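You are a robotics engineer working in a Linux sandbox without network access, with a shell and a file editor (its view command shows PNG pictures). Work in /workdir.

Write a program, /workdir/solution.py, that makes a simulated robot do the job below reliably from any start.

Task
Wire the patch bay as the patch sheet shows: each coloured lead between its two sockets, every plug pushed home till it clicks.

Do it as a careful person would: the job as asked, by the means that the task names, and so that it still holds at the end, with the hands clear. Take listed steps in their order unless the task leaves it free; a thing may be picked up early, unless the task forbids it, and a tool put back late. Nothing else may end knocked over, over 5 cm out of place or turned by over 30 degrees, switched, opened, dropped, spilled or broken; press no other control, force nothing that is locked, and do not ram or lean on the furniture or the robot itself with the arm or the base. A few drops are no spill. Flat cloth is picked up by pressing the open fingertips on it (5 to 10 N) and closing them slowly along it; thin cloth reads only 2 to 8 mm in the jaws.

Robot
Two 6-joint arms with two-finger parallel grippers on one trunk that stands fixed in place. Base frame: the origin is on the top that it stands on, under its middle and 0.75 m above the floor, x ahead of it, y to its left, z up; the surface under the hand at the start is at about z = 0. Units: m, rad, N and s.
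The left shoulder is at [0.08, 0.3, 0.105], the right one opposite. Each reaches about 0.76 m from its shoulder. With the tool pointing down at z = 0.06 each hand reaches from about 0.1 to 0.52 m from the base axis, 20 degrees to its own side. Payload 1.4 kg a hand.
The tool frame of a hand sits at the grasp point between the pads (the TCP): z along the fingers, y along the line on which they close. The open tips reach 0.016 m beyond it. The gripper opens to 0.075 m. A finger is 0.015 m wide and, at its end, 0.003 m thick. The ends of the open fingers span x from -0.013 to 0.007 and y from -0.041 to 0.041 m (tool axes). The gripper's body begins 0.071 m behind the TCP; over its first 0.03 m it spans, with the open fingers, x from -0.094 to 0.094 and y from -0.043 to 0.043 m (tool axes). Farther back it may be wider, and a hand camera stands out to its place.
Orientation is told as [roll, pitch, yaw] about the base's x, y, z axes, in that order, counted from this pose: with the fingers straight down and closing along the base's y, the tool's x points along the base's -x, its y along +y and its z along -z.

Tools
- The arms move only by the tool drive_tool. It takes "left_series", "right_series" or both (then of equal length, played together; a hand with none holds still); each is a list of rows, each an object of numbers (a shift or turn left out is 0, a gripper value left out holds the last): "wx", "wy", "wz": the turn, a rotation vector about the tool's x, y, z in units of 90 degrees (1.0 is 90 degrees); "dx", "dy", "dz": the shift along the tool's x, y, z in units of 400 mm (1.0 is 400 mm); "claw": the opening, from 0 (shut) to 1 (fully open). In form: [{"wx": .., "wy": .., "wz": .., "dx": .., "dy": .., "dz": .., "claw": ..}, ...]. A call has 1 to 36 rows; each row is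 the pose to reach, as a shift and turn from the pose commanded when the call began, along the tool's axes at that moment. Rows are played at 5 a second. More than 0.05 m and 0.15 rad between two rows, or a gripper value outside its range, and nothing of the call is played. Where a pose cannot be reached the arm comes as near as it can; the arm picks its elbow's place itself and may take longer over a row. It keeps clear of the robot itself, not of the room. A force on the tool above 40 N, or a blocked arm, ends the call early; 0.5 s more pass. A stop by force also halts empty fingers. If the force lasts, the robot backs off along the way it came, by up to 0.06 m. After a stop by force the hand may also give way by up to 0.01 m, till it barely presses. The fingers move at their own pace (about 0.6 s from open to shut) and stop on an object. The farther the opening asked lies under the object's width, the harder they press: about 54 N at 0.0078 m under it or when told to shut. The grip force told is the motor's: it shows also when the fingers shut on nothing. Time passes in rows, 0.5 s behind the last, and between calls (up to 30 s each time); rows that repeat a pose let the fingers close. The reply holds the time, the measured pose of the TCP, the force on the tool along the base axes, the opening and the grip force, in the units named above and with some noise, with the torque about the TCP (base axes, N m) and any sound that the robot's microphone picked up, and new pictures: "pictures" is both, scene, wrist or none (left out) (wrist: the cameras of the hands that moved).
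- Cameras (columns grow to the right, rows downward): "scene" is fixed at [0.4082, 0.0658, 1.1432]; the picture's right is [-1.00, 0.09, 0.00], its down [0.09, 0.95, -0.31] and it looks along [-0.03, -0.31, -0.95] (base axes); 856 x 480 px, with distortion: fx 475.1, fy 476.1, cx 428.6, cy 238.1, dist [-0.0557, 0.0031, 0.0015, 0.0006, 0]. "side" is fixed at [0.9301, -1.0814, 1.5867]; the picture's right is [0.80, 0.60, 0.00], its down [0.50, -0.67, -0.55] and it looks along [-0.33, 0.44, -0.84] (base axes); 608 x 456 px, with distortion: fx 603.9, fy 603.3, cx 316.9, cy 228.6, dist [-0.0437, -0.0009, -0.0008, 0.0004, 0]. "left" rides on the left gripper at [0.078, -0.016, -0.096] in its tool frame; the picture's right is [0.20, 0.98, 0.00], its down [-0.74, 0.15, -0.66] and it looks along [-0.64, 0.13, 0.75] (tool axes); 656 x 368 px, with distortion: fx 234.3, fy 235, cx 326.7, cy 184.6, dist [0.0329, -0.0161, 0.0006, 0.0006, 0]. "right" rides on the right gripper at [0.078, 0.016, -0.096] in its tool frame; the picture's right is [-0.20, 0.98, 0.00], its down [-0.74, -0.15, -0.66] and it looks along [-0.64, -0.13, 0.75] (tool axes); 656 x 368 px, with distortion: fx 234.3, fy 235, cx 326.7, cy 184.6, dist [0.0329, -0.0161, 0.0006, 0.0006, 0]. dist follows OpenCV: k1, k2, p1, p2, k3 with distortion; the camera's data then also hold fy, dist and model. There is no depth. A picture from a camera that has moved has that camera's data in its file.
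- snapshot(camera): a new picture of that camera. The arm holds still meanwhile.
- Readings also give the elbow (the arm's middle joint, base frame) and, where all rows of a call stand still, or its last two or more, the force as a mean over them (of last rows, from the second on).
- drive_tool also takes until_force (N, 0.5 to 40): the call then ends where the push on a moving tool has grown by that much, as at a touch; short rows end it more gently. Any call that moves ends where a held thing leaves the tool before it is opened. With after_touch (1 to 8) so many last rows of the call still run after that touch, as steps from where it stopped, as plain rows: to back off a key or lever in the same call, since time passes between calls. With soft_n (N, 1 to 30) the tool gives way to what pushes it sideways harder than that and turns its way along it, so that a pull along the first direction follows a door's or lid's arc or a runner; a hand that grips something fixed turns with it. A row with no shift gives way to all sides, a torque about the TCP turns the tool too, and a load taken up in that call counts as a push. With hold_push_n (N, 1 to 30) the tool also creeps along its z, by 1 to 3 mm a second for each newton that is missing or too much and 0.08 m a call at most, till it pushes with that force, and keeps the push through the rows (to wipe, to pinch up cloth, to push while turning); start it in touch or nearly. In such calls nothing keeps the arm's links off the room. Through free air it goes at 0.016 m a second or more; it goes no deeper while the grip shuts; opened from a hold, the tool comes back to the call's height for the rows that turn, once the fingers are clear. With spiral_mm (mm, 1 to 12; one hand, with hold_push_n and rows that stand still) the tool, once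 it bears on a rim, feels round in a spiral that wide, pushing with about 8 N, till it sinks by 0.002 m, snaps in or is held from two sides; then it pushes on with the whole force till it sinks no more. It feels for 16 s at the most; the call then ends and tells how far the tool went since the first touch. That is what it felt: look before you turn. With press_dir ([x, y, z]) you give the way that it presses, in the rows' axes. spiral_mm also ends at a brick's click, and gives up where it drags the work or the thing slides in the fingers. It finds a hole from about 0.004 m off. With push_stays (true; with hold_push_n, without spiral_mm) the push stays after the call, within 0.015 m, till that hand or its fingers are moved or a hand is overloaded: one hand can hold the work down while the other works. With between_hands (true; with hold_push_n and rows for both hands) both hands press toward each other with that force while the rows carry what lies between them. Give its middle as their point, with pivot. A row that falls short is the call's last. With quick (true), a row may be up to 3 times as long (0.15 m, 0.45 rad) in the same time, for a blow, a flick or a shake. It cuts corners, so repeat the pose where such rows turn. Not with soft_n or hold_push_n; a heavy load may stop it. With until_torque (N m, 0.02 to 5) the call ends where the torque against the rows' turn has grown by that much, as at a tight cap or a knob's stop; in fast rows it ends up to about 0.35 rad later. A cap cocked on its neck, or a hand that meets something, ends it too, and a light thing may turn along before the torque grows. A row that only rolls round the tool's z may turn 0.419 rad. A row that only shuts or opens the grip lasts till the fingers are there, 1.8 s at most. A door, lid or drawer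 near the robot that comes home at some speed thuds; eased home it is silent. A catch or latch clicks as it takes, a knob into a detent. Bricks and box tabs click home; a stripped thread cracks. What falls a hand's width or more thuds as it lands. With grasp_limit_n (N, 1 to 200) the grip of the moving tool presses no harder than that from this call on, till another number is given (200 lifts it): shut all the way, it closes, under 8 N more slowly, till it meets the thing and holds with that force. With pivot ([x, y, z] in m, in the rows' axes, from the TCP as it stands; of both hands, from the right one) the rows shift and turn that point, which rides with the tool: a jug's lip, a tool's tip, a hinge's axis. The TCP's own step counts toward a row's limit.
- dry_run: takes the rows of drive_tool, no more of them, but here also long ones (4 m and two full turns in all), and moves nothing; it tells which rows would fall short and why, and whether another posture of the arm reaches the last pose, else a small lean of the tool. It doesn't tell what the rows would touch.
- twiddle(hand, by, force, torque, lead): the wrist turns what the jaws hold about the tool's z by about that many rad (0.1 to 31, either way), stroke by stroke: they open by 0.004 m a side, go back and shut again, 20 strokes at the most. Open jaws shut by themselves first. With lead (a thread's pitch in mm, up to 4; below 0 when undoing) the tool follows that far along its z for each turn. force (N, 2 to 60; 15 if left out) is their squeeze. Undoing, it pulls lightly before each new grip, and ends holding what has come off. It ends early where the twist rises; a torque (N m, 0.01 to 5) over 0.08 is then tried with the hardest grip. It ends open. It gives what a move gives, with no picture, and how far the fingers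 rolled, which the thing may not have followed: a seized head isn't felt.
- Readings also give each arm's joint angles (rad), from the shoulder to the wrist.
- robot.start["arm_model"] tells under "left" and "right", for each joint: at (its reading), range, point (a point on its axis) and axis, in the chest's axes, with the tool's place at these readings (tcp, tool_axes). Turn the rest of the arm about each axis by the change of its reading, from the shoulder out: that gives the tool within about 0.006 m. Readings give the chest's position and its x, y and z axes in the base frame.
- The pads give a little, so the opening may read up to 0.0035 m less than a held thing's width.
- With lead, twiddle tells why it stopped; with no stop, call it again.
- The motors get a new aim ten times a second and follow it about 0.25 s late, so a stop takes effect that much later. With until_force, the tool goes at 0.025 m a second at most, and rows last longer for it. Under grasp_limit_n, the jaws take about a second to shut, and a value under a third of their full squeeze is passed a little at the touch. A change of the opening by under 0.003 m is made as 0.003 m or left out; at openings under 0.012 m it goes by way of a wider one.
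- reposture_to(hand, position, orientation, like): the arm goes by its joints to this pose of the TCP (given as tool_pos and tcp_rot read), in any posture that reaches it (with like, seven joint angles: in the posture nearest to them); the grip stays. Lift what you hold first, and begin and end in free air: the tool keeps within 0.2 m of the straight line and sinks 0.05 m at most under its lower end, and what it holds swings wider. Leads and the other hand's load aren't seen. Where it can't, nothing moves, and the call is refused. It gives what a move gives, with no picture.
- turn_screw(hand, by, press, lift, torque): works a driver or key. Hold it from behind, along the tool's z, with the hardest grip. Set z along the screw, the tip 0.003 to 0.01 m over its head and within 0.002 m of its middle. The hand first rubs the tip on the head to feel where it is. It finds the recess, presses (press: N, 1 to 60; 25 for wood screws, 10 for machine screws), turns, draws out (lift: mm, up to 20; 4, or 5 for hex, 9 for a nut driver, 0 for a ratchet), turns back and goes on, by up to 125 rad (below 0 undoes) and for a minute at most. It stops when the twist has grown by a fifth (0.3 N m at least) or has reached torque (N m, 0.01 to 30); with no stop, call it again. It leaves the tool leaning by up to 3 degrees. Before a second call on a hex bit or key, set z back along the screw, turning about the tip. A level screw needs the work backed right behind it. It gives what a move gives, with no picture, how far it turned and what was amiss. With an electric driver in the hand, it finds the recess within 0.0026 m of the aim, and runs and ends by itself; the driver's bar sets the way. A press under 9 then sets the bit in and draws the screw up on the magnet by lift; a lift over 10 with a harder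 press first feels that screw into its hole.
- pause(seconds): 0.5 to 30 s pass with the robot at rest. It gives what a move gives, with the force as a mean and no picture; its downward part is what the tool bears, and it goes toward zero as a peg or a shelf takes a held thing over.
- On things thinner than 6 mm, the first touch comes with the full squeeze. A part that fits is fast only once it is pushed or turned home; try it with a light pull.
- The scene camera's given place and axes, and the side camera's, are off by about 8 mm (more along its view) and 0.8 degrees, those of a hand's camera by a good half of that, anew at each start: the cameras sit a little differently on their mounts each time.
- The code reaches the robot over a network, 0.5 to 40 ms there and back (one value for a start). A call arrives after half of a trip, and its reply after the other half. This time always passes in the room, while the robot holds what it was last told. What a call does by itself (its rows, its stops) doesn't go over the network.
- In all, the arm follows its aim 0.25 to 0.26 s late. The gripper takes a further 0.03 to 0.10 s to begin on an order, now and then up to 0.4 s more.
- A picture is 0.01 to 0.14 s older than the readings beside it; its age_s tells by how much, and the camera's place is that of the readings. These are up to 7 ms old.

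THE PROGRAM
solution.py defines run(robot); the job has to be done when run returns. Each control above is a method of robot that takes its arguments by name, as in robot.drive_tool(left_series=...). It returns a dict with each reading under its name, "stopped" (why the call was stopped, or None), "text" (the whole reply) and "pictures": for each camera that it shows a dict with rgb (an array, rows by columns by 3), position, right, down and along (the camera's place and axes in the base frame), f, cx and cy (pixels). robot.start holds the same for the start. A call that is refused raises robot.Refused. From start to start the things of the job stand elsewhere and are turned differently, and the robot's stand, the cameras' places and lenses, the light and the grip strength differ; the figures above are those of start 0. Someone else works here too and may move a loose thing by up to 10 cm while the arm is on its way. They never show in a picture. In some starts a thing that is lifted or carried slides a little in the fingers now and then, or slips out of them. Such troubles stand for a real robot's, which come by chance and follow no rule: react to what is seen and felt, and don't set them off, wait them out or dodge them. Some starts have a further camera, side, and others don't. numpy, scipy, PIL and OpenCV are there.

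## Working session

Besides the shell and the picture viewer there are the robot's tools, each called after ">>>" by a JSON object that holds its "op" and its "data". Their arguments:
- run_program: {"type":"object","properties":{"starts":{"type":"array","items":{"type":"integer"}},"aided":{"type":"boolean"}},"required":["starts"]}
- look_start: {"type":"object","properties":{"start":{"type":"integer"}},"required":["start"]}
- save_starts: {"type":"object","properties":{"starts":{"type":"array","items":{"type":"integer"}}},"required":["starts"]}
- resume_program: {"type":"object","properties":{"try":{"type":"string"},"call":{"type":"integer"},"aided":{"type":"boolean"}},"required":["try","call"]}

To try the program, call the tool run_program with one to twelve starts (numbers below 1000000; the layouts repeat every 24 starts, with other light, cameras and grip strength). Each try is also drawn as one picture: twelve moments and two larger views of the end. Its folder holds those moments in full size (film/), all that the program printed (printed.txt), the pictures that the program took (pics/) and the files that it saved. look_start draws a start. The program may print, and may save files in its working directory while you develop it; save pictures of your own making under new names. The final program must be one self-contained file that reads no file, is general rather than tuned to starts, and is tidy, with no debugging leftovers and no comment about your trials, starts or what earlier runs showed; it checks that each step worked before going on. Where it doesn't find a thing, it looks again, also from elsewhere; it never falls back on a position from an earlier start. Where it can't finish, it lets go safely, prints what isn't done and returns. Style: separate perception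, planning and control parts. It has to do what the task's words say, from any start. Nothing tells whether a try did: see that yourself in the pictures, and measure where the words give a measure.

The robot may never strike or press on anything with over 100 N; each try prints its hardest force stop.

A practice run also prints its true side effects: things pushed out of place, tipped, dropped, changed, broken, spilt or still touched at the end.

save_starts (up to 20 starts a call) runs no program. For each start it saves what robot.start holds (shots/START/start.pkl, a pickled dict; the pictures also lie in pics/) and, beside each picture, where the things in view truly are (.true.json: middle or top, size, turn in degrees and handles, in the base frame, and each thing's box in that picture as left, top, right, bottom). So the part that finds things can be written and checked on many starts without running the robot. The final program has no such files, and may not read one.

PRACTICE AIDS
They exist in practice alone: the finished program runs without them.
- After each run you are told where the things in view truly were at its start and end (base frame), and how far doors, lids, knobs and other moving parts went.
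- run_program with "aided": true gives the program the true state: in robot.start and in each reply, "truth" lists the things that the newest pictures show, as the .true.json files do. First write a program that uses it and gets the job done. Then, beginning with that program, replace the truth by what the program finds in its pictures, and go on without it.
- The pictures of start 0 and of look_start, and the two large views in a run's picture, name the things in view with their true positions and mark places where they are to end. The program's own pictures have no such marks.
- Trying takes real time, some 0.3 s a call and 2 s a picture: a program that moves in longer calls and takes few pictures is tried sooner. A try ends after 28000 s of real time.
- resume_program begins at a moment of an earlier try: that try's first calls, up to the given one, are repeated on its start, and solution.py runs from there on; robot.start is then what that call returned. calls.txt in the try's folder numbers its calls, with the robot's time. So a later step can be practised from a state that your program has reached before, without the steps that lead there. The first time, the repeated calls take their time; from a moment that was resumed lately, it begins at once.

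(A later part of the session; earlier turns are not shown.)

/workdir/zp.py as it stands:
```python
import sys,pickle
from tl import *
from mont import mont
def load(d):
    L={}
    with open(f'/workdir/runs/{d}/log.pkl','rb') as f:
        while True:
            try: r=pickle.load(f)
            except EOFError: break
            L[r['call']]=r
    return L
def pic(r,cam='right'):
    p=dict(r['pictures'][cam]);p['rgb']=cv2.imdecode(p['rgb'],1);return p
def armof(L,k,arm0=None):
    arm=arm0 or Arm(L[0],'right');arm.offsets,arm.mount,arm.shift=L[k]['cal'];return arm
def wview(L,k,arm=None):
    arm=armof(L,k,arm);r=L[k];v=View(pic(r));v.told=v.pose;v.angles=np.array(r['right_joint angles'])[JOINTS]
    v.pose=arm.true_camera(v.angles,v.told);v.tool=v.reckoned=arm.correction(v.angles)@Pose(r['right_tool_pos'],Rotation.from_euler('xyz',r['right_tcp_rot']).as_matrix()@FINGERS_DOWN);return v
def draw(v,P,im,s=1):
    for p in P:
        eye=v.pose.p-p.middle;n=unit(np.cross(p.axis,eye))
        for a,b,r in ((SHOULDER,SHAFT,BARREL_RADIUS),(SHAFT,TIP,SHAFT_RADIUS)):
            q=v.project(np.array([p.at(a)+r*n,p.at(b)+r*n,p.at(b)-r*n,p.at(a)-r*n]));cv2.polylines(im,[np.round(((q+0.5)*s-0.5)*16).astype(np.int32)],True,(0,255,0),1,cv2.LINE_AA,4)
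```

```bash
cd /workdir && cat src/10_geometry.py src/20_bay.py src/32_clutter.py
```

```text
"""Wire the patch bay as the patch sheet shows.

Parts: geometry, perception (bay, sheet, plugs), arm model, planning, control, the job.
Units are metres and radians unless a name says otherwise.
"""
import re
from collections import namedtuple

import cv2
import numpy as np
from scipy.optimize import least_squares
from scipy.spatial.transform import Rotation

# =============================================================================
# Geometry
# =============================================================================

UP = np.array([0.0, 0.0, 1.0])
FINGERS_DOWN = np.diag([-1.0, 1.0, -1.0])


def norm(v):
    return np.linalg.norm(v, axis=-1)


def unit(v):
    v = np.asarray(v, float)
    return v / np.maximum(norm(v), 1e-9)[..., None]


def ramp(x, low, high):
    """0 at low, 1 at high, linear in between."""
    return np.clip((x - low) / (high - low), 0.0, 1.0)


def turn(rotvec):
    rotvec = np.asarray(rotvec, float)
    return Rotation.from_rotvec(rotvec.reshape(-1, 3)).as_matrix().reshape(rotvec.shape + (3,))


def rotvec_of(R):
    return Rotation.from_matrix(R.reshape(-1, 3, 3)).as_rotvec().reshape(R.shape[:-1])


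def attitude(heading_deg, tilt_deg=0.0, roll_deg=0.0):
    """Tool axes; a positive tilt lowers the camera and swings the fingers away from it."""
    heading, tilt, roll = (np.radians(angle)[..., None] for angle in (heading_deg, tilt_deg, roll_deg))
    return turn(heading * UP) @ turn(tilt * [0, -1, 0]) @ turn(roll * [1, 0, 0]) @ FINGERS_DOWN


class Pose:
    """A place and three axes (the columns of R), or a stack of them."""

    def __init__(self, p, R=None):
        self.p = np.asarray(p, float)
        self.R = np.eye(3) if R is None else np.asarray(R, float)

    @staticmethod
    def stack(poses):
        return Pose([pose.p for pose in poses], [pose.R for pose in poses])

    @staticmethod
    def placing(own_point, at, R):
        """The pose with axes R that brings its own point to the place at."""
        p = at - R @ own_point
        return Pose(p, np.broadcast_to(R, p.shape + (3,)))

    def __getitem__(self, index):
        return Pose(self.p[index], self.R[index])

    def __matmul__(self, other):
        return Pose(self.p + (self.R @ other.p[..., None])[..., 0], self.R @ other.R)

    def inverse(self):
        back = np.swapaxes(self.R, -1, -2)
        return Pose(-(back @ self.p[..., None])[..., 0], back)

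    def to_world(self, points):
        origin = self.p[..., None, :] if self.p.ndim > 1 else self.p
        return np.asarray(points, float) @ np.swapaxes(self.R, -1, -2) + origin

    def to_own(self, points):
        return (np.asarray(points, float) - self.p) @ self.R

    def shifted(self, step):
        return Pose(self.p + step, self.R)

    def nudged(self, step):
        """Shifted by step[:3] and turned by step[3:], both along the outer axes."""
        return Pose(self.p + step[:3], turn(step[3:]) @ self.R)

    def gap_to(self, other):
        """Distance and angle to another pose."""
        return norm(other.p - self.p), norm(rotvec_of(np.swapaxes(self.R, -1, -2) @ other.R))


class View:
    """A picture with its lens and the pose of its camera."""

    def __init__(self, picture):
        self.rgb = np.asarray(picture["rgb"])
        u, _, vt = np.linalg.svd(np.column_stack([picture[k] for k in ("right", "down", "along")]))
        self.pose = Pose(picture["position"], u @ vt)
        self.focal = np.array([picture["f"], picture.get("fy", picture["f"])], float)
        self.middle = np.array([picture["cx"], picture["cy"]], float)
        self.dist = np.asarray(picture.get("dist", np.zeros(5)), float)
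        self.open = np.ones(self.rgb.shape[:2], np.float32)
        self.logs = np.log(self.rgb.astype(np.float32) + 6)
        self.grey = np.log(self.rgb.mean(axis=2, dtype=np.float32) + 12)
        self.channels = {}

    def project(self, points, pose=None):
        """Pixels of the points; far outside the picture for points that the lens can't see."""
        own = (pose or self.pose).to_own(points)
        depth = np.maximum(own[..., 2], 1e-4)
        x, y = own[..., 0] / depth, own[..., 1] / depth
        r2 = np.minimum(x * x + y * y, 3.5)
        k1, k2, p1, p2, k3 = self.dist
        gain = 1 + r2 * (k1 + r2 * (k2 + r2 * k3))
        bent = np.stack([x * gain + 2 * p1 * np.clip(x * y, -2, 2) + p2 * (r2 + 2 * np.minimum(x * x, r2)),
                         y * gain + 2 * p2 * np.clip(x * y, -2, 2) + p1 * (r2 + 2 * np.minimum(y * y, r2))], -1)
        return np.clip(bent * self.focal + self.middle, -2e4, 2e4)

    def rays(self, pixels):
        lens = np.array([[self.focal[0], 0, self.middle[0]], [0, self.focal[1], self.middle[1]], [0, 0, 1]])
        flat = cv2.undistortPoints(np.asarray(pixels, float).reshape(-1, 1, 2), lens, self.dist).reshape(-1, 2)
        return unit(np.column_stack([flat, np.ones(len(flat))]) @ self.pose.R.T)

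    def sample(self, image, points):
        """Values of an image of this view where the points are seen."""
        return sample_image(image, self.project(points))

    def blank_out(self, corners):
        """Mark what a convex thing with these corners hides."""
        shares = np.linspace(0, 1, 12)[:, None, None, None]
        edges = (shares * corners[:, None] + (1 - shares) * corners).reshape(-1, 3)
        own = self.pose.to_own(edges)
        edges = edges[norm(own[:, :2]) < 1.85 * own[:, 2]]
        if len(edges) > 2:
            cv2.fillConvexPoly(self.open, cv2.convexHull(self.project(edges).astype(np.int32)), 0.0)


def sample_image(image, pixels):
    """Interpolated values at the pixels; 0 outside the image."""
    flat = pixels.reshape(-1, 2).astype(np.float32)
    padded = np.vstack([flat, np.zeros((-len(flat) % 512, 2), np.float32)]).reshape(-1, 512, 2)
    values = cv2.remap(image, padded, None, cv2.INTER_LINEAR, borderMode=cv2.BORDER_CONSTANT)
    return values.reshape((-1,) + image.shape[2:])[:len(flat)].reshape(pixels.shape[:-1] + image.shape[2:])


def plane_grid(half_x, half_y, cell):
    """Points of a grid in the plane z = 0: rows along x, columns along y."""
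    nx, ny = round(half_x / cell), round(half_y / cell)
    x, y = np.meshgrid(np.arange(-nx, nx + 1) * cell, np.arange(-ny, ny + 1) * cell, indexing="ij")
    return np.stack([x, y, np.zeros_like(x)], -1)


def peak_of(scores):
    """Height of the highest peak, and its offset in cells from the middle of the scores."""
    i, j = np.unravel_index(np.argmax(scores), scores.shape)
    place = np.array([i, j], float)
    if 0 < i < scores.shape[0] - 1 and 0 < j < scores.shape[1] - 1:
        for axis, (before, at, after) in enumerate((scores[i - 1:i + 2, j], scores[i, j - 1:j + 2])):
            place[axis] += 0.5 * (before - after) / min(before + after - 2 * at, -1e-9)
    return float(scores[i, j]), place - (np.array(scores.shape) - 1) / 2


# =============================================================================
# Perception: the bay
# =============================================================================

BAY_HEIGHT = 0.045
BAY_HALF = np.array([0.050, 0.1335])
SOCKETS = np.array([[(row - 0.5) * 0.038, (column - 2.5) * 0.043, 0.0]
                    for row in range(2) for column in range(6)])


def plate_look(points):
    """Rough brightness of the bay's top at points in its own frame, without the lettering."""
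    x, y = points[..., 0], points[..., 1]
    look = np.where(x < -0.0325, 1.25, np.where((x > 0.033) & (x < 0.048), 0.3, 1.0))
    radius = norm(points[..., None, :] - SOCKETS).min(axis=-1)
    look = look * np.interp(radius * 1000, [3.2, 3.6, 4.4, 4.8, 8.7, 9.3], [0, 0.9, 0.9, 0, 0, 1])
    return np.where((abs(x) < BAY_HALF[0]) & (abs(y) < BAY_HALF[1]), look, 0.0).astype(np.float32)


def local_contrast(image, valid, fine, coarse):
    """Band-pass with its amplitude evened out, so that shade and glare count little."""
    def blur(values, sigma):
        return cv2.GaussianBlur(values * valid, (0, 0), sigma) / (cv2.GaussianBlur(valid, (0, 0), sigma) + 1e-3)
    band = blur(image, fine) - blur(image, coarse)
    return band / np.sqrt(blur(band * band, coarse) + 0.005) * valid


def find_plate(view, guess, reach, turns_deg):
    """The bay's pose as this view has it, searched for round a guess, and how well it matches."""
    cell = 0.0015
    half = BAY_HALF + 0.012
    look = plate_look(plane_grid(*half, cell))
    look = local_contrast(look, np.ones_like(look), 1.0, 5.0)
    grid = plane_grid(*(half + reach), cell)
    best = (-1.0, guess)
    for angle in np.radians(turns_deg):
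        pose = Pose(guess.p, turn([0, 0, angle]) @ guess.R)
        pixels = view.project(pose.to_world(grid))
        seen = local_contrast(sample_image(view.grey, pixels), np.floor(sample_image(view.open, pixels) + 1e-3), 1.0, 5.0)
        score, cells = peak_of(cv2.matchTemplate(seen, look, cv2.TM_CCORR) / np.sum(look * look))
        if score > best[0]:
            best = (score, Pose(pose.to_world(np.append(cells * cell, 0)), pose.R))
    return best[1], best[0]


def spot_sockets(view, bay, reach, which=range(len(SOCKETS))):
    """Numbers and pixels of the empty sockets that show within reach of where they are expected."""
    cell, half = 0.0004, 0.0116
    look = cv2.GaussianBlur(plate_look(plane_grid(half, half, cell) + SOCKETS[2]), (0, 0), 1.3)
    grid = plane_grid(half + reach, half + reach, cell)
    numbers, pixels = [], []
    for number in which:
        patch = view.sample(view.grey, bay.to_world(grid + SOCKETS[number]))
        score, cells = peak_of(cv2.matchTemplate(patch, look, cv2.TM_CCOEFF_NORMED))
        place = SOCKETS[number] + np.append(cells * cell, 0)
        disc = bay.to_world(plane_grid(0.009, 0.009, 0.003) + place)
        if score > 0.6 and np.abs(cells).max() * cell < reach - cell and view.sample(view.open, disc).min() > 0.9:
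            numbers.append(number)
            pixels.append(view.project(bay.to_world(place)))
    return np.array(numbers, int), np.array(pixels).reshape(-1, 2)


def fit_camera(view, points, pixels, slack, turn_slack):
    """The camera pose near the view's own that brings the points to the pixels, and their errors."""
    scale = np.repeat([slack, turn_slack], 3)

    def errors(step):
        return view.project(points, view.pose.nudged(step * scale)) - pixels
    step = least_squares(lambda s: np.append(errors(s) / 0.3, s), np.zeros(6), loss="soft_l1").x
    return view.pose.nudged(step * scale), norm(errors(step))


def survey_sockets(view, bay):
    """Numbers and pixels of the sockets in a view whose pose may be off by centimetres."""
    seen, score = find_plate(view, bay, 0.04, [-3, 0, 3])
    told = view.pose
    view.pose = bay @ seen.inverse() @ told
    for reach in (0.008, 0.004, 0.002):
        numbers, pixels = spot_sockets(view, bay, reach)
        if len(numbers) < 4:
            break
        view.pose, errors = fit_camera(view, bay.to_world(SOCKETS[numbers]), pixels, 0.01, 0.05)
        numbers, pixels = numbers[errors < 0.6], pixels[errors < 0.6]
    view.pose = told
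    return (numbers, pixels) if score > 0.2 and len(numbers) >= 5 else None


def fix_view(view, bay, empty):
    """Correct the pose of a hand camera, and of its tool, by the empty sockets. Gives those that were seen."""
    reckoned, seen = view.pose, ([], [])
    for reach in (0.007, 0.003):
        numbers, pixels = spot_sockets(view, bay, reach, empty)
        view.pose = reckoned
        while len(numbers):
            pose, errors = fit_camera(view, bay.to_world(SOCKETS[numbers]), pixels, 0.002, 0.005)
            if errors.max() < 0.9 and (len(numbers) > 1 or norm(pose.p - reckoned.p) < 0.0025):
                view.pose, seen = pose, (numbers, pixels)
                break
            numbers, pixels = np.delete(numbers, errors.argmax()), np.delete(pixels, errors.argmax(), axis=0)
    view.tool = view.pose @ reckoned.inverse() @ view.tool
    return seen


class Clutter:
    """A map of where leads of other colours than one lie on the table."""

    CELL = 0.002

    def __init__(self, colour, centre):
        self.colours = [other for other in HUES if other != colour]
        self.grid = plane_grid(0.22, 0.58, self.CELL) + centre * [1, 1, 0] + 0.004 * UP
        self.taken = np.zeros(self.grid.shape[:2], bool)
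        self.distances = np.ones(self.grid.shape[:2], np.float32)

    def update(self, view, own_plugs, reach):
        """Take over what the view shows within reach of its camera."""
        pixels = view.project(self.grid)
        shown = (sample_image(view.open, pixels) > 0.99) & (norm(self.grid - view.pose.p) < reach)
        logs = cv2.GaussianBlur(sample_image(view.logs, pixels), (0, 0), 0.5)

        def standing_out(image):
            image = np.where(shown, image, 9.0).astype(np.float32)
            return cv2.morphologyEx(image, cv2.MORPH_TOPHAT, cv2.getStructuringElement(cv2.MORPH_ELLIPSE, (11, 11)))
        bright = ramp(standing_out(logs.max(axis=-1)), 0.3, 0.7)
        not_metal = np.all([np.ones_like(shown)] + [plug.gaps(self.grid, COLLAR) > 0.009 for plug in own_plugs], axis=0)
        matches = [colour_match(logs, colour) * bright * (True if HUES[colour] else not_metal) for colour in self.colours]
        self.taken = np.where(shown, np.max(matches, axis=0) > 0.45, self.taken)
        count, labels, stats, _ = cv2.connectedComponentsWithStats(self.taken.astype(np.uint8))
        self.taken &= stats[labels, cv2.CC_STAT_AREA] >= 12
        self.distances = cv2.distanceTransform((~self.taken).astype(np.uint8), cv2.DIST_L2, 3) * self.CELL

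    def gaps(self, points):
        """How far points on the table are from the nearest of these leads."""
        cells = np.round((points - self.grid[0, 0])[..., :2] / self.CELL).astype(int)
        cells = np.clip(cells, 0, np.array(self.taken.shape) - 1)
        return self.distances[cells[..., 0], cells[..., 1]]
```

```bash
cd /workdir && cat src/30_plugs.py src/55_room.py
```

```text
# =============================================================================
# Perception: plugs
# =============================================================================

# Places along a plug, counted from its middle toward its tip, and its radii.
BOOT_END, BOOT, SHOULDER, COLLAR, SHAFT, TIP = -0.0385, -0.0345, -0.0277, 0.0026, 0.0086, 0.0385
RINGS = (0.0231, 0.0291)
BARREL_RADIUS, SHAFT_RADIUS = 0.0072, 0.0032
PLUG_SPACING = 0.048

# Hue as an angle in the plane (log red/green, log green/blue), its spread, and the least chroma.
HUES = {"yellow": (80, 20, 0.5), "orange": (47, 17, 0.7), "purple": (-56, 25, 0.3), "blue": (-132, 25, 0.3), "white": None}


class Plug:
    """A plug's middle and the direction of its tip, or a stack of them."""

    def __init__(self, middle, axis, score=0.0):
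        self.middle, self.axis, self.score = np.asarray(middle, float), unit(axis), score
        self.doubt = 0.0

    @staticmethod
    def through(point, place, axis):
        """The plug whose given place along it lies at the point."""
        return Plug(point - place * unit(axis), axis)

    def at(self, place):
        return self.middle + place * self.axis

    @property
    def tip(self):
        return self.at(TIP)

    @property
    def lean(self):
        return np.degrees(np.arccos(np.clip(-self.axis[..., 2], -1, 1)))

    def gaps(self, points, start=BOOT_END):
        """How far points are from the plug's axis between the given place and its tip."""
        along = np.clip((points - self.middle) @ self.axis, start, TIP)
        return norm(points - self.at(along[..., None]))

    def moved(self, pose):
        return Plug(pose.to_world(self.middle), self.axis @ pose.R.T, self.score)


def colour_match(logs, colour):
    """From 0 to 1, how well logarithms of (red, green, blue) fit the colour's name."""
    u, v = logs[..., 0] - logs[..., 1], logs[..., 1] - logs[..., 2]
    chroma = np.hypot(u, v)
    if not HUES.get(colour):
        lit = ramp(logs[..., 1], 3.0, 4.2) if colour == "white" else 1.0
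        return lit * ramp(np.hypot(u - 0.04, v - 0.04), 0.45, 0.22)
    hue, spread, least = HUES[colour]
    off = (np.degrees(np.arctan2(v, u)) - hue + 180) % 360 - 180
    return ramp(chroma, 0.5 * least, 1.3 * least) * ramp(abs(off), 1.2 * spread, 0.6 * spread)


def channels_of(view, colour):
    """Brightness, two chroma channels and the match with the colour, as one image."""
    if colour not in view.channels:
        logs = cv2.GaussianBlur(view.logs, (0, 0), 0.8)
        image = np.dstack([cv2.GaussianBlur(view.grey, (0, 0), 0.5), logs[..., 0] - logs[..., 1],
                           logs[..., 1] - logs[..., 2], colour_match(logs, colour)])
        view.channels[colour] = image.astype(np.float32)
    return view.channels[colour]


def probe_table():
    """Groups of points on a plug as a camera sees it.

    A point is (along, aside, toward the camera) in metres, then (along, aside) in steps of about a pixel.
    """
    def front(place, radius, angle, step=0):
        return place, radius * np.sin(angle), radius * np.cos(angle), step, 0

    def flanks(places, radius):
        return [[(place, side * radius, 0, 0, side * step) for place in places for side in (-1, 1)] for step in (-1, 1)]

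    def across(place, radius, angles):
        return [[front(place, radius, angle, step) for angle in angles] for step in (-1, 1)]

    barrel = np.linspace(SHOULDER + 0.004, COLLAR - 0.003, 4)
    return {
        "skin": [[front(place, BARREL_RADIUS, angle) for place in barrel] for angle in (-0.6, 0, 0.6)],
        "barrel flanks": flanks(barrel, BARREL_RADIUS),
        "collar flanks": flanks([(COLLAR + SHAFT) / 2], BARREL_RADIUS),
        "shaft flanks": flanks([0.014, 0.020, 0.0263], SHAFT_RADIUS),
        "boot flanks": flanks([-0.033], 0.004),
        "shoulder": across(SHOULDER, BARREL_RADIUS, (-0.4, 0, 0.4)),
        "collar": across(COLLAR, BARREL_RADIUS, (-0.6, 0, 0.6)),
        "collar end": across(SHAFT, BARREL_RADIUS, (-0.9, 0.9)),
        "boot": [[front(-0.034, 0.004, angle) for angle in (-0.3, 0.3)]],
        "cable": [[front(place, 0.0025, 0) for place in (-0.043, -0.049)]],
        "rings": [[front(place + shift, SHAFT_RADIUS, angle) for place in RINGS for angle in (-0.4, 0.4)]
                  for shift in (-0.0024, 0, 0.0024)],
        "beside": [[(place, side * 0.011, 0, 0, side) for place in barrel[1:3] for side in (-1, 1)]],
    }


PROBES = {name: np.array(points, float) for name, points in probe_table().items()}


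def plug_evidence(view, colour, plugs, blur=0.0, shaft=1.0):
    """From about 0 to 1 for each of the plugs: how well the view shows it. A blur forgives that much error."""
    eye = view.pose.p - plugs.middle
    aside = unit(np.cross(plugs.axis, eye))
    axes = np.stack([plugs.axis, aside, np.cross(aside, plugs.axis)], 1)
    pixel = norm(eye) / view.focal[0]
    step = np.maximum(pixel, blur)
    table = np.concatenate([points.reshape(-1, 5) for points in PROBES.values()])
    own = table[:, :3] + step[:, None, None] * np.pad(table[:, 3:], ((0, 0), (0, 1)))
    values = view.sample(channels_of(view, colour), plugs.middle[:, None] + own @ axes)
    ends = np.cumsum([points[..., 0].size for points in PROBES.values()])[:-1]
    seen = {name: part.reshape((len(step),) + points.shape[:2] + (4,))
            for (name, points), part in zip(PROBES.items(), np.split(values, ends, axis=1))}

    def soft(x, scale=0.35):
        return x / (abs(x) + scale)

    def edge(name):
        jump = seen[name][:, 0] - seen[name][:, 1]
        return soft(norm(jump[..., :3] * [1, 0.7, 0.7])).mean(axis=1)

    def mean(name, channel):
        return seen[name][..., channel].mean(axis=(1, 2))

    skin, rings = seen["skin"], seen["rings"][..., 0]
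    tint = mean("skin", 3)
    rough = soft(norm(np.diff(skin[..., :3], axis=2)), 0.6).mean(axis=(1, 2))
    shoulder = soft(np.diff(seen["shoulder"][..., 0], axis=1)).mean(axis=(1, 2))
    boot = soft(skin[:, 1, :, 0].mean(axis=1) - mean("boot", 0))
    ring = soft(np.minimum(rings[:, 0], rings[:, 2]) - rings[:, 1], 0.2).mean(axis=1)
    score = (2.5 * edge("barrel flanks") + 0.7 * edge("collar flanks") + 0.4 * edge("boot flanks") + shoulder + 0.7 * boot
             + edge("collar") + 0.6 * edge("collar end") - 2.0 * rough + 2.0 * tint + 0.5 * mean("cable", 3)
             + shaft * (1.2 * edge("shaft flanks") + 1.5 * ring * ramp(step, 0.0016, 0.0008)))
    if HUES.get(colour):
        score -= 0.7 * mean("beside", 3) + 0.7 * seen["collar"][:, 1, :, 3].mean(axis=1)
    inside = (skin[..., 0] > 0).all(axis=(1, 2))
    return inside * score * (0.4 + 0.6 * ramp(tint, 0.0, 0.4)) / (6.0 + 1.2 * shaft)


def best_plug(judge, build, seeds, spread, rounds=7, starts=4, count=150):
    """Climb from the best seeds to the parameters whose plug the judge likes most.

    build makes plugs of parameters; judge(plugs, blur) scores them; spread is how far apart the seeds are.
    """
    random = np.random.default_rng(0)
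    scores = np.concatenate([judge(build(seeds[i:i + 2000]), 0.002) for i in range(0, len(seeds), 2000)])
    chosen = []
    for index in np.argsort(-scores)[:200]:
        if len(chosen) < starts and all(np.abs((seeds[index] - other) / spread).max() > 2 for other in chosen):
            chosen.append(seeds[index])
    found = []
    for centre in chosen:
        shape = np.diag(np.square(spread))
        for blur in np.geomspace(0.0015, 0.0002, rounds):
            tries = np.vstack([centre, random.multivariate_normal(centre, shape, count)])
            elite = tries[np.argsort(-judge(build(tries), blur))[:count // 8]]
            shape = 0.25 * shape + 0.9 * np.cov(elite.T)
            centre = elite[:count // 20].mean(axis=0)
        plugs = build(centre[None])
        found.append(Plug(plugs.middle[0], plugs.axis[0], float(judge(plugs, 0.0)[0])))
    return sorted(found, key=lambda plug: -plug.score)


def judge_in(views, colour, shaft=1.0):
    return lambda plugs, blur: np.mean([plug_evidence(view, colour, plugs, blur, shaft) for view in views], axis=0) - plugs.doubt


def grid_of(*axes):
    return np.stack(np.meshgrid(*axes, indexing="ij"), -1).reshape(-1, len(axes))


def lying_plugs(view, colour, centre, reach, height=0.0):
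    """Plugs that lie flat at the height, within reach (x, y) of the centre; the best first."""
    cell = 0.004
    places = grid_of(*[np.arange(at - half, at + half, cell) for at, half in zip(centre, reach)])
    points = np.column_stack([places, np.full(len(places), height + BARREL_RADIUS)])
    blob = np.mean([view.sample(channels_of(view, colour), points + shift)
                    for shift in 0.003 * np.array([[1, 0, 0], [-1, 0, 0], [0, 1, 0], [0, -1, 0]])], axis=0)
    likely = blob[:, 3] * view.sample(view.open, points) * (1 if HUES[colour] else ramp(blob[:, 0], 3.5, 5.6))
    chosen = np.argsort(-likely)[:600]
    chosen = chosen[likely[chosen] > 0.15]
    if not len(chosen):
        return []
    seeds = np.array([[x, y, angle] for x, y in places[chosen] for angle in np.radians(np.arange(0, 360, 15))])

    def build(x):
        axis = np.column_stack([np.cos(x[:, 2]), np.sin(x[:, 2]), np.zeros(len(x))])
        return Plug.through(np.column_stack([x[:, :2], np.full(len(x), height + BARREL_RADIUS)]), (SHOULDER + COLLAR) / 2, axis)
    judge, spread = judge_in([view], colour), np.array([0.003, 0.003, 0.15])
    plugs = distinct(best_plug(judge, build, seeds, spread))
    flips = [np.append(plug.at(-0.011)[:2], np.arctan2(-plug.axis[1], -plug.axis[0])) for plug in plugs[:3]]
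    return distinct(plugs + [best_plug(judge, build, flip[None], spread)[0] for flip in flips])


def distinct(plugs):
    """The best of the plugs in each place, the best of all first."""
    kept = []
    for plug in sorted(plugs, key=lambda plug: -plug.score):
        if all(norm(plug.at(-0.013) - other.at(-0.013)) > 0.012 for other in kept):
            kept.append(plug)
    return kept


def held_plug(views, colour, guess, spread):
    """The plug in the jaws, in the tool's frame, from views in which it sat the same way."""
    def build(x):
        pitch = np.arctan2(guess.axis[0], guess.axis[2]) + x[:, 3]
        axis = np.column_stack([np.sin(pitch), x[:, 4], np.cos(pitch)])
        facing = np.column_stack([np.cos(pitch), np.zeros(len(x)), -np.sin(pitch)])
        plugs = Plug(guess.middle * [1, 0, 1] + x[:, :1] * axis + x[:, 1:2] * facing + x[:, 2:3] * [0, 1, 0], axis)
        plugs.doubt = 0.008 * np.sum(np.square(x / doubt), axis=1)
        return plugs

    def judge(plugs, blur):
        return np.mean([plug_evidence(view, colour, plugs.moved(view.tool), blur) for view in views], axis=0) - plugs.doubt
    colour = colour if HUES[colour] else "grey"
    doubt = np.array([3 * spread, spread, 0.002, 15 * spread, 0.03])
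    seeds = np.random.default_rng(0).normal(size=(1200, 5)) * doubt
    return best_plug(judge, build, seeds, np.array([0.002, 0.002, 0.001, 0.04, 0.02]), rounds=10, starts=2)[0]


def standing_plugs(views, colour, near, reach, holes):
    """Plugs that stand on the bay, or loosely in one of the holes, within reach of a point; the best first."""
    def build(x):
        plugs = Plug.through(near * [1, 1, 0] + x[:, :3] + BAY_HEIGHT * UP, TIP, np.column_stack([x[:, 3:], -np.ones(len(x))]))
        in_hole = norm(plugs.tip[:, None, :2] - holes[:, :2]).min(axis=1, initial=1.0) < 0.005
        plugs.doubt = 0.02 * np.square((x[:, 2] - np.where(in_hole, np.clip(x[:, 2], -0.01, 0.0), 0.0)) / 0.002)
        return plugs
    count = int(np.clip(2500 * (reach / 0.01) ** 2, 2000, 24000))
    seeds = np.random.default_rng(0).uniform([-reach, -reach, -0.002, -0.5, -0.5], [reach, reach, 0.002, 0.5, 0.5], (count, 5))
    sunk = [np.append((hole - near)[:2], [-0.009, *lean]) for hole in holes if norm((hole - near)[:2]) < 1.4 * reach
            for lean in grid_of([-0.1, 0.0, 0.1], [-0.1, 0.0, 0.1])]
    seeds = np.vstack([seeds, *sunk])
    return distinct(best_plug(judge_in(views, colour), build, seeds, np.array([0.004, 0.004, 0.002, 0.08, 0.08]), rounds=10))


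def seated_plug(views, colour, hole):
    """The plug that sits in a socket, loosely or all the way home."""
    def build(x):
        plugs = Plug.through(hole + x[:, :3] * [1, 1, 0], SHAFT + abs(x[:, 2:3]), np.column_stack([x[:, 3:], -np.ones(len(x))]))
        wobble = np.interp(abs(x[:, 2]), [0.012, 0.018], [0.03, 0.12])
        plugs.doubt = 0.02 * (np.square(norm(x[:, :2]) / 0.002) + np.square(norm(x[:, 3:]) / wobble) + np.maximum(abs(x[:, 2]) / 0.022, 1) ** 8 - 1)
        return plugs
    seeds = np.random.default_rng(0).uniform([-0.002, -0.002, 0, -0.12, -0.12], [0.002, 0.002, 0.022, 0.12, 0.12], (900, 5))
    return best_plug(judge_in(views, colour, 0.0), build, seeds, np.array([0.001, 0.001, 0.003, 0.04, 0.04]), starts=2)[0]


# =============================================================================
# Planning: what the hand has to keep clear of
# =============================================================================

PAD = np.array([-0.004, 0.0, 0.012])
FINGERTIP = np.array([-0.003, 0.0, 0.016])
ARCH_TOP = 0.22


def ahead(heading_deg):
    angle = np.radians(heading_deg)
    return np.stack([np.cos(angle), np.sin(angle), np.zeros_like(angle)], -1)


def heading_of(vector):
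    return np.degrees(np.arctan2(vector[..., 1], vector[..., 0]))


def stance_of(pose):
    """Heading and tilt of the tool, in degrees."""
    heading = heading_of(np.cross(pose.R[:, 1], UP))
    return heading, np.degrees(np.arctan2(pose.R[:, 2] @ ahead(heading), -pose.R[2, 2]))


def tool_at(point, place, heading, tilt):
    """The tool pose(s) with that heading and tilt that bring a point of the tool to the place."""
    return Pose.placing(point, place, attitude(heading, tilt))


def hand_spheres(width):
    """Centres and radii of spheres along the edges of the fingers, the palm and the camera, in the tool's frame."""
    spheres = [(x, side * (width / 2 + 0.003 + 0.022 * part), 0.016 - 0.087 * part, 0.0)
               for part in np.linspace(0, 1, 6) for side in (-1, 1)
               for x in np.linspace(0.007, -0.013 - 0.082 * part, 2 + round(2 * part))]
    spheres += [(x, y, z, 0.0) for x in (-0.095, -0.05, 0.0) for y in (-0.043, 0.0, 0.043) for z in (-0.071, -0.101)]
    spheres += [(0.085, 0.016, -0.105, 0.028), (0.04, 0.008, -0.115, 0.025), (0.0, 0.0, -0.13, 0.04), (0.0, 0.0, -0.19, 0.04)]
    spheres = np.array(spheres)
    return spheres[:, :3], spheres[:, 3]


def blank_out_hand(view, width):
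    """Mark the fingers and the palm in a view of the hand's own camera."""
    points, radii = hand_spheres(width)
    finger = (radii == 0) & (points[:, 2] > -0.075)
    for part in (finger & (points[:, 1] > 0), finger & (points[:, 1] < 0), (radii == 0) & (points[:, 2] < -0.07)):
        view.blank_out(view.tool.to_world(np.vstack([points[part], points[part] * [1, 0, 1] + np.sign(points[part] * [0, 1, 0]) * (width / 2 - 0.002)])))


class Room:
    """The bay, the sheet's stand and the robot's own trunk and shoulder."""

    def __init__(self, bay, stand, shoulder):
        self.bay, self.stand, self.shoulder = bay, stand, shoulder
        self.holes = bay.to_world(SOCKETS)

    def gaps(self, points, headroom=0.0):
        """How far points are from the nearest of these things; headroom makes the bay that much taller."""
        own = self.bay.to_own(points)
        beyond = np.concatenate([abs(own[..., :2]) - BAY_HALF, own[..., 2:] - headroom], -1)
        bay = norm(np.maximum(beyond, 0)) + np.minimum(beyond.max(axis=-1), 0)
        own = self.stand.to_own(points)
        beyond = np.stack([own[..., 0] * np.cos(CARD_LEAN) + own[..., 2] * np.sin(CARD_LEAN), -own[..., 0] - STAND_DEPTH,
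                           abs(own[..., 1]) - CARD_HALF_WIDTH, own[..., 2] - CARD_LENGTH * np.cos(CARD_LEAN)], -1)
        stand = norm(np.maximum(beyond, 0)) + np.minimum(beyond.max(axis=-1), 0)
        shoulder = np.maximum(norm(points[..., :2] - self.shoulder[:2]) - 0.06, points[..., 2] - 0.135)
        return np.minimum.reduce([bay, stand, shoulder, norm(points[..., :2]) - 0.088])

    def clearance(self, poses, width=0.03, headroom=0.0):
        """How far the hand is from the nearest of these things at the pose(s)."""
        centres, radii = hand_spheres(width)
        return (self.gaps(poses.to_world(centres), headroom) - radii).min(axis=-1)

    def blank_out(self, view):
        """Mark the bay and the sheet in a view as no place for a lead that lies on the table."""
        box = grid_of([-1, 1], [-1, 1], [-1, 0]) * np.append(BAY_HALF - 0.002, BAY_HEIGHT)
        card = grid_of([0.005, CARD_LENGTH], [-CARD_HALF_WIDTH, CARD_HALF_WIDTH], [0])
        view.blank_out(self.bay.to_world(box))
        view.blank_out((self.stand @ CARD_FACE).to_world(card))
```

```bash
cd /workdir && cat src/60_table.py src/80_picker.py; cat tr.py pv.py ev.py
```

```text
# =============================================================================
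# Planning: moves over the table
# =============================================================================

GRIP_PLACE = -0.015
CABLE_PLACES = (-0.06, -0.085)
STEEP = -34.0

Grasp = namedtuple("Grasp", "plug place heading tilt")


def on_table(place, heading, tilt):
    """Tool pose(s) with the pads over the place and the fingertips just on the table."""
    pose = tool_at(PAD, place, heading, tilt)
    lowest = pose.to_world([[-0.011, 0, 0.016], [0.005, 0, 0.016]])[..., 2].min(axis=-1)
    return pose.shifted(-lowest[..., None] * UP)


def wrapped(degrees):
    return (degrees + 180) % 360 - 180


def finger_marks(places, along):
    """Points of the table that the fingers sweep when they close at the places on things that lie along so."""
    ahead_by, aside = grid_of([-0.008, 0.002, 0.012, 0.022], [-0.018, -0.013, -0.008, 0.008, 0.013, 0.018]).T[..., None]
    return places[..., None, :] + ahead_by * along[..., None, :] + aside * np.cross(UP, along)[..., None, :]


def lead_marks(places, along, side):
    """Points of the table under a lead in its shape of rest, given where one plug is taken and its partner's side."""
    legs = grid_of(np.arange(-0.045, 0.11, 0.012), [0.0, PLUG_SPACING])
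    bend = [(0.108 + 0.024 * np.sin(angle), 0.024 * (1 - np.cos(angle))) for angle in np.linspace(0, np.pi, 7)]
    ahead_by, aside = np.vstack([legs, bend]).T[..., None]
    return places[..., None, :] + ahead_by * along[..., None, :] + side * aside * np.cross(UP, along)[..., None, :]


class TablePlanner:
    """Finds reachable, clear poses to look at a lead, take a plug, drag it, and stand it up.

    A plug can be set into a socket only if it was taken steeply, from beyond its cable end. The wrist
    allows that near the shoulder alone, so a lead that lies farther out is first dragged to a stage there.
    """

    def __init__(self, arm, room):
        self.arm, self.room = arm, room
        spots = grid_of(room.bay.p[0] + np.arange(-0.13, 0.061, 0.019), room.bay.p[1] + np.arange(-0.38, 0.381, 0.019),
                        [0.0], np.arange(-70, 71, 10.0))
        spots = spots[room.gaps(spots[:, :3]) > 0.035]
        spots = spots[self.feasible(on_table(spots[:, :3], spots[:, 3], STEEP), 0.012, 0.075)]
        self.stages = spots[room.gaps(spots[:, :3] - 0.055 * ahead(spots[:, 3])) > 0.012]

    def feasible(self, poses, gap, margin=0.05):
        good = self.room.clearance(poses) > gap
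        if good.any():
            good[good] = self.arm.reaches(poses[good], margin)
        return good

    def first_feasible(self, paths, gap, margin=0.05):
        """The number of the first of the paths whose poses are all feasible, or None."""
        for start in range(0, len(paths.p), 60):
            good = self.feasible(paths[start:start + 60], gap, margin).all(axis=-1)
            if good.any():
                return start + int(good.argmax())
        return None

    def viewpoint(self, target, heading):
        """A pose from which the hand's camera sees the target clear of the fingers."""
        tries = grid_of(np.arange(-90, 91, 15.0), np.arange(-20, 31, 10.0), [0.015, 0.035], [-0.08, 0.0, 0.08], [0.11, 0.15, 0.2])
        costs = abs(tries[:, 0] - heading) / 40 + abs(tries[:, 1]) / 15 + abs(tries[:, 2:]) @ [30, 15, 25]
        tries = tries[np.argsort(costs)]
        R = attitude(tries[:, 0], tries[:, 1])
        poses = Pose(target - (R @ tries[:, 2:, None])[..., 0], R)
        best = self.first_feasible(poses[:, None], 0.02)
        return None if best is None else poses[best]

    def steepest(self, place, heading, least):
        """The pose with the pads at the place that is tilted back as far as the wrist allows."""
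        poses = tool_at(PAD, place, heading, np.arange(least, 45.0))
        return poses[int(self.arm.reaches(poses, 0.05).argmax())]

    def grasp(self, plugs, handicaps, clutter, about=None):
        """How to take hold of a lead: by a barrel if there is room for the fingers, else by the cable. None if it can't be.

        Where the hand is over the plug already, about is its heading, and it has to stay near that.
        """
        holds, burdens = [], []
        for plug, handicap in zip(plugs, handicaps):
            for place in (GRIP_PLACE,) + CABLE_PLACES:
                marks = finger_marks(plug.at(place), -plug.axis)
                gaps = [clutter.gaps(marks)] + [other.gaps(marks, -0.07) - 0.004 for other in plugs if other is not plug]
                holds.append((plug, place))
                burdens.append(handicap + 100 * (place != GRIP_PLACE) - 100 * place + 300 * np.mean(np.min(gaps, axis=0) < 0.003) ** 0.2)
        tries = grid_of(np.arange(len(holds)), [0, -9, 9, 180], np.append([STEEP, STEEP + 1.5], np.arange(STEEP + 3, 35, 4)))
        which, skew, tilts = tries[:, 0].astype(int), tries[:, 1], tries[:, 2]
        headings = wrapped(np.array([heading_of(-plug.axis) for plug, _ in holds])[which] + skew)
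        costs = np.array(burdens)[which] + abs(skew) + tilts + 20 * (tilts > STEEP + 3)
        order = np.argsort(costs, kind="stable")
        if about is not None:
            order = order[abs(wrapped(headings[order] - about)) < 50]
        poses = on_table(np.array([plug.at(place) for plug, place in holds])[which[order]], headings[order], tilts[order])
        best = self.first_feasible(poses[:, None], *((0.005, 0.05) if about is None else (0.002, 0.04)))
        return None if best is None else Grasp(*holds[which[order[best]]], headings[order[best]], tilts[order[best]])

    def drag(self, pose, plug, side, clutter, least):
        """Poses that drag the lead in the jaws to a stage, or that at least turn it toward one."""
        start, place = pose.to_world(PAD) * [1, 1, 0], plug.at(GRIP_PLACE) * [1, 1, 0]
        heading, tilt = stance_of(pose)
        spots, along = self.stages[:, :3], ahead(self.stages[:, 3])
        swing = wrapped(self.stages[:, 3] - heading_of(-plug.axis))
        parts = np.linspace(0, 1, 7)[1:]
        marks, beside = lead_marks(spots, along, side), side * PLUG_SPACING * np.cross(UP, along)
        trails = place + parts[:, None] * (spots - place)[:, None]
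        trails = np.concatenate([trails, trails + beside[:, None]], axis=1)
        costs = norm(spots - place) + 0.0012 * abs(swing)
        costs += 0.2 * (costs < least) + 3 * np.maximum(0.025 - self.room.gaps(spots + beside), 0)
        costs += 15 * np.maximum(0.014 - clutter.gaps(finger_marks(spots, along)).min(axis=1), 0)
        costs += 0.25 * np.sqrt(np.mean(clutter.gaps(marks) < 0.01, axis=1)) + 0.2 * np.mean(self.room.gaps(marks) < 0, axis=1)
        costs += 0.2 * np.mean(clutter.gaps(trails) < 0.015, axis=1)
        order = np.argsort(costs)[:400]
        ends = spots[order] + (start - place) @ unit(-plug.axis * [1, 1, 0]) * along[order]
        for share in (1.0, 0.6, 0.3, 0.0):
            places = start + parts[:, None] * (ends - start)[:, None]
            paths = on_table(places, heading + share * swing[order, None] * parts, tilt)
            paths = paths[(self.room.gaps(places) > 0.008).all(axis=1)]
            best = self.first_feasible(paths, 0.002, 0.0)
            if best is not None:
                return list(paths[best])
        return None

    def raising(self, pose, held):
        """Poses that stand the held plug upright close over the table, so that the lead keeps its shape."""
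        heading, tilt = stance_of(pose)
        start = pose.to_world(held.tip)
        tries = grid_of(np.arange(-0.02, 0.2, 0.02), np.arange(-0.2, 0.21, 0.02), np.arange(-60, 61, 10.0))
        ends = start * [1, 1, 0] + np.column_stack([tries[:, :2], np.full(len(tries), 0.022)])
        partner = ends * [1, 1, 0] + 0.055 * ahead(tries[:, 2] + 90)
        costs = norm(tries[:, :2] - [0.04, 0]) + 0.001 * abs(tries[:, 2] - heading)
        costs += 3 * np.maximum(0.04 - self.room.gaps(partner), 0) + 3 * np.maximum(ends[:, 0] - self.room.bay.p[0] - 0.08, 0)
        order = np.argsort(costs)
        parts = np.array([0.3, 0.5, 0.75, 1.0])
        paths = tool_at(held.tip, start + 0.008 * UP + parts[:, None] * (ends[order] - start)[:, None],
                        heading + parts * (tries[order, 2:] - heading), tilt + parts * (upright_tilt(held) - tilt))
        best = self.first_feasible(paths, 0.008, 0.03)
        return None if best is None else list(paths[best])


def upright_tilt(held):
    """The tool's tilt at which the plug in its jaws points straight down."""
    return np.degrees(np.arctan2(held.axis[0], held.axis[2]))


# =============================================================================
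# Control: taking a lead off the table
# =============================================================================

NARROW, AJAR, WIDE = 0.33, 0.38, 0.42
CARRY_HEIGHT = 0.335


def holds_barrel(hand):
    return 0.011 < hand.width < 0.0148


def side_of(plug, other):
    """1 if the other plug lies to the left, seen from this one's tip along its cable; else -1."""
    return 1 if (other.at(GRIP_PLACE) - plug.middle) @ np.cross(plug.axis, UP) > 0 else -1


class Picker:
    """Takes one plug of a lead and lifts it upright, with the other one hanging beside it."""

    def __init__(self, hand, room, scout):
        self.hand, self.room, self.scout = hand, room, scout
        self.planner = TablePlanner(hand.arm, room)

    def take(self, colour):
        """Lift the plug that has its partner on the left. Gives that plug in the tool's frame."""
        hand, plugs, misses, pulls = self.hand, None, 0, 0
        for _ in range(12):
            if not plugs:
                plugs, clutter = self.scout.find_lead(self.room, self.planner, colour)
                plugs = plugs[::side_of(*plugs)] if len(plugs) == 2 else plugs
            grasp = self.planner.grasp(plugs, [0, 150] if misses % 3 < 2 else [150, 0], clutter)
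            if grasp is None:
                raise Trouble(f"the {colour} lead lies out of reach")
            side, plugs = 1 if grasp.plug is plugs[0] else -1, None
            held, grasp, side = self.pinch(colour, grasp, side, clutter)
            if held is None:
                misses += 1
                continue
            crossed = pulls < 2 and clutter.gaps(lead_marks(grasp.plug.at(GRIP_PLACE), -grasp.plug.axis, side))[6:].min() < 0.002
            steep = side == 1 and grasp.place == GRIP_PLACE and 48 < upright_tilt(held) < 60.5
            raising = steep and not crossed and self.planner.raising(hand.pose, held)
            if raising:
                return self.lift(colour, held, raising)
            pulls += crossed
            dragged = self.drag(held, side, clutter, 0.02 if side == 1 and not crossed else 0.08)
            if dragged and side == 1 and grasp.place == GRIP_PLACE:
                plugs = [dragged]
            else:
                misses += dragged is None
                self.rise()
        raise Trouble(f"the {colour} lead could not be picked up")

    def pinch(self, colour, grasp, side, clutter):
        """Close the fingers on a lying lead, after a close look.

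        Gives the plug in the tool's frame (None after a miss), the grasp as it was made, and the partner's side.
        """
        hand, planner = self.hand, self.planner
        for _ in range(3):
            before, place = grasp, grasp.plug.at(grasp.place)
            if norm(hand.aim.to_world(PAD) - place) > 0.05:
                travel(hand, self.room, planner.steepest(place + 0.06 * UP, grasp.heading, grasp.tilt), claw=AJAR)
            view = hand.look(planner.steepest(place + 0.022 * UP, grasp.heading, grasp.tilt), step=0.02, claw=AJAR)
            plugs = self.close_look(view, colour, grasp.plug, clutter)
            grasp = plugs and planner.grasp(plugs, [0, 1000], clutter, grasp.heading)
            if not grasp or grasp.plug is not plugs[0]:
                self.rise()
                return None, before, side
            side = side_of(*plugs) if len(plugs) == 2 else side
            if norm(grasp.plug.at(grasp.place) - place) < 0.015 and abs(wrapped(grasp.heading - before.heading)) < 15:
                break
        goal = on_table(grasp.plug.at(grasp.place), grasp.heading, grasp.tilt).shifted((hand.aim.p - hand.pose.p) * [1, 1, 0])
        hand.move(goal.shifted(0.012 * UP), goal.shifted(-0.002 * UP), step=0.008, rest=1)
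        hand.move(claw=0, rest=2)
        if not (holds_barrel(hand) if grasp.place == GRIP_PLACE else 0.002 < hand.width < 0.0075):
            hand.move(claw=AJAR, rest=1)
            self.rise()
            return None, grasp, side
        held = grasp.plug.moved(on_table(hand.pose.to_world(PAD), *stance_of(hand.pose)).inverse())
        return Plug(held.middle * [1, 0, 1], held.axis * [1, 0, 1]), grasp, side

    def close_look(self, view, colour, expected, clutter):
        """The plug that lies about as expected, then its partner if that shows close by."""
        place = expected.at(GRIP_PLACE)
        plugs = [plug for plug in lying_plugs(view, colour, place[:2], (0.03, 0.03)) if plug.score > 0.6 and plug.axis @ expected.axis > 0.6]
        plugs.sort(key=lambda plug: 15 * norm(plug.at(GRIP_PLACE) - place) - plug.score)
        if not plugs or norm(plugs[0].at(GRIP_PLACE) - place) > 0.035:
            return []
        plugs = plugs[:1] + [plug for plug in plugs[1:2] if plug.score > 0.85]
        self.room.blank_out(view)
        blank_out_hand(view, self.hand.width)
        clutter.update(view, plugs, 0.25)
        return plugs

    def rise(self):
        heading, tilt = stance_of(self.hand.aim)
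        place = self.hand.aim.to_world(PAD) * [1, 1, 0]
        self.hand.move(*(self.planner.steepest(place + height * UP, heading, tilt) for height in (0.03, 0.07)), step=0.025)

    def drag(self, held, side, clutter, least):
        """Drag the held lead toward a stage and let go. Gives where its plug lies then, or None."""
        hand = self.hand
        path = self.planner.drag(hand.pose, held.moved(hand.pose), side, clutter, least)
        if path:
            hand.move(*(pose.shifted(0.009 * UP) for pose in [hand.pose] + path), path[-1].shifted(0.002 * UP),
                      step=0.015, angle_step=0.08)
        plug = held.moved(hand.pose) if path and hand.width > 0.002 else None
        hand.move(claw=AJAR, rest=1)
        return plug and Plug(plug.middle * [1, 1, 0] + BARREL_RADIUS * UP, plug.axis * [1, 1, 0])

    def lift(self, colour, held, raising):
        hand = self.hand
        view = hand.look(hand.pose.shifted(0.008 * UP), *raising, step=0.02, angle_step=0.1)
        if holds_barrel(hand):
            held = held_plug([view], colour, held, 0.004)
            hoist(hand, held)
        if not holds_barrel(hand):
            raise Slipped(f"the {colour} plug slipped from the fingers")
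        return held


def hoist(hand, held):
    """Lift the held plug straight up, till its partner hangs clear above the other leads."""
    heading, _ = stance_of(hand.aim)
    place = hand.aim.to_world(held.tip) * [1, 1, 0] + CARRY_HEIGHT * UP
    hand.move(tool_at(held.tip, place, heading, upright_tilt(held)), step=0.035, calm=True)


import sys,re
t=open('/workdir/runs/'+sys.argv[1]+'/trace.txt').read().split('\n');a,b=int(sys.argv[2]),int(sys.argv[3]);keep=sys.argv[4] if len(sys.argv)>4 else '.'
n=0
for l in t:
    m=re.match(r'(\d+) ',l)
    if m: n=int(m[1])
    if a<=n<=b and not l.startswith('##') and re.search(keep,l):
        l=re.sub(r'right hand out of reach.*?can: row \d+ ','',l);l=re.sub(r' +',' ',l).replace('[ ','[').replace('(1 is at the shoulder)','');l=re.sub(r' t=\d+','',l)
        print(l[:210])
# pv.py run:call,call,... [run:call,...]  -> v/a.png, wrist pictures turned upright and brightened
from zp import *
ims=[];lab=[];crop='full' not in sys.argv
for a in sys.argv[1:]:
    if ':' not in a: continue
    d,ks=a.split(':');L=load(d)
    for k in map(int,ks.split(',')):
        r=L[k];cam='right' if 'right' in r['pictures'] else list(r['pictures'])[0]
        im=pic(r,cam)['rgb'][...,::-1]
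        if cam=='right':
            im=im[::-1,::-1]
            if crop: im=im[40:,150:550]
        ims.append((255*(im/255.)**0.6).astype(np.uint8));lab.append(f'{d[9:]}:{k}')
cv2.imwrite('v/a.png',mont(ims,min(len(ims),4 if crop else 2),1,lab))
# ev.py run : moments when a plug that sat in a socket changed height / left
from zp import *
for run in sys.argv[1:]:
    L=load(run);by=-0.2405 if int(run.split('start')[1])%24==8 else -0.2905;H=SOCKETS+[0.29,by,0];state={};last=0;out=[]
    for k in sorted(L):
        r=L[k]
        if not(r.get('truth') and r['pictures']): continue
        for col in COLS:
            P=[np.array(t['centre']) for t in r['truth'] if t['name']==col+' jack plug']
            if len(P)<2: continue
            now={}
            for c in P:
                d=norm((H-c)[:,:2]);n=d.argmin()
                if d[n]<0.005 and c[2]<0.078: now[int(n)]=c[2]
            for n,(z,k0) in state.get(col,{}).items():
                if (n not in now or now[n]>z+0.003) and not (n not in now and 'align' in r['tag'] and col==r.get('colour',col) and r['filled'].get(n) is None):
                    out.append(f"{col}{n} z={z*1000:.0f}->{now.get(n,0)*1000:.0f} {k0}..{k} {r['tag'][-22:]}")
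            state[col]={n:(z,k) for n,z in now.items()}
    print(run,*out,sep='\n  ')
```

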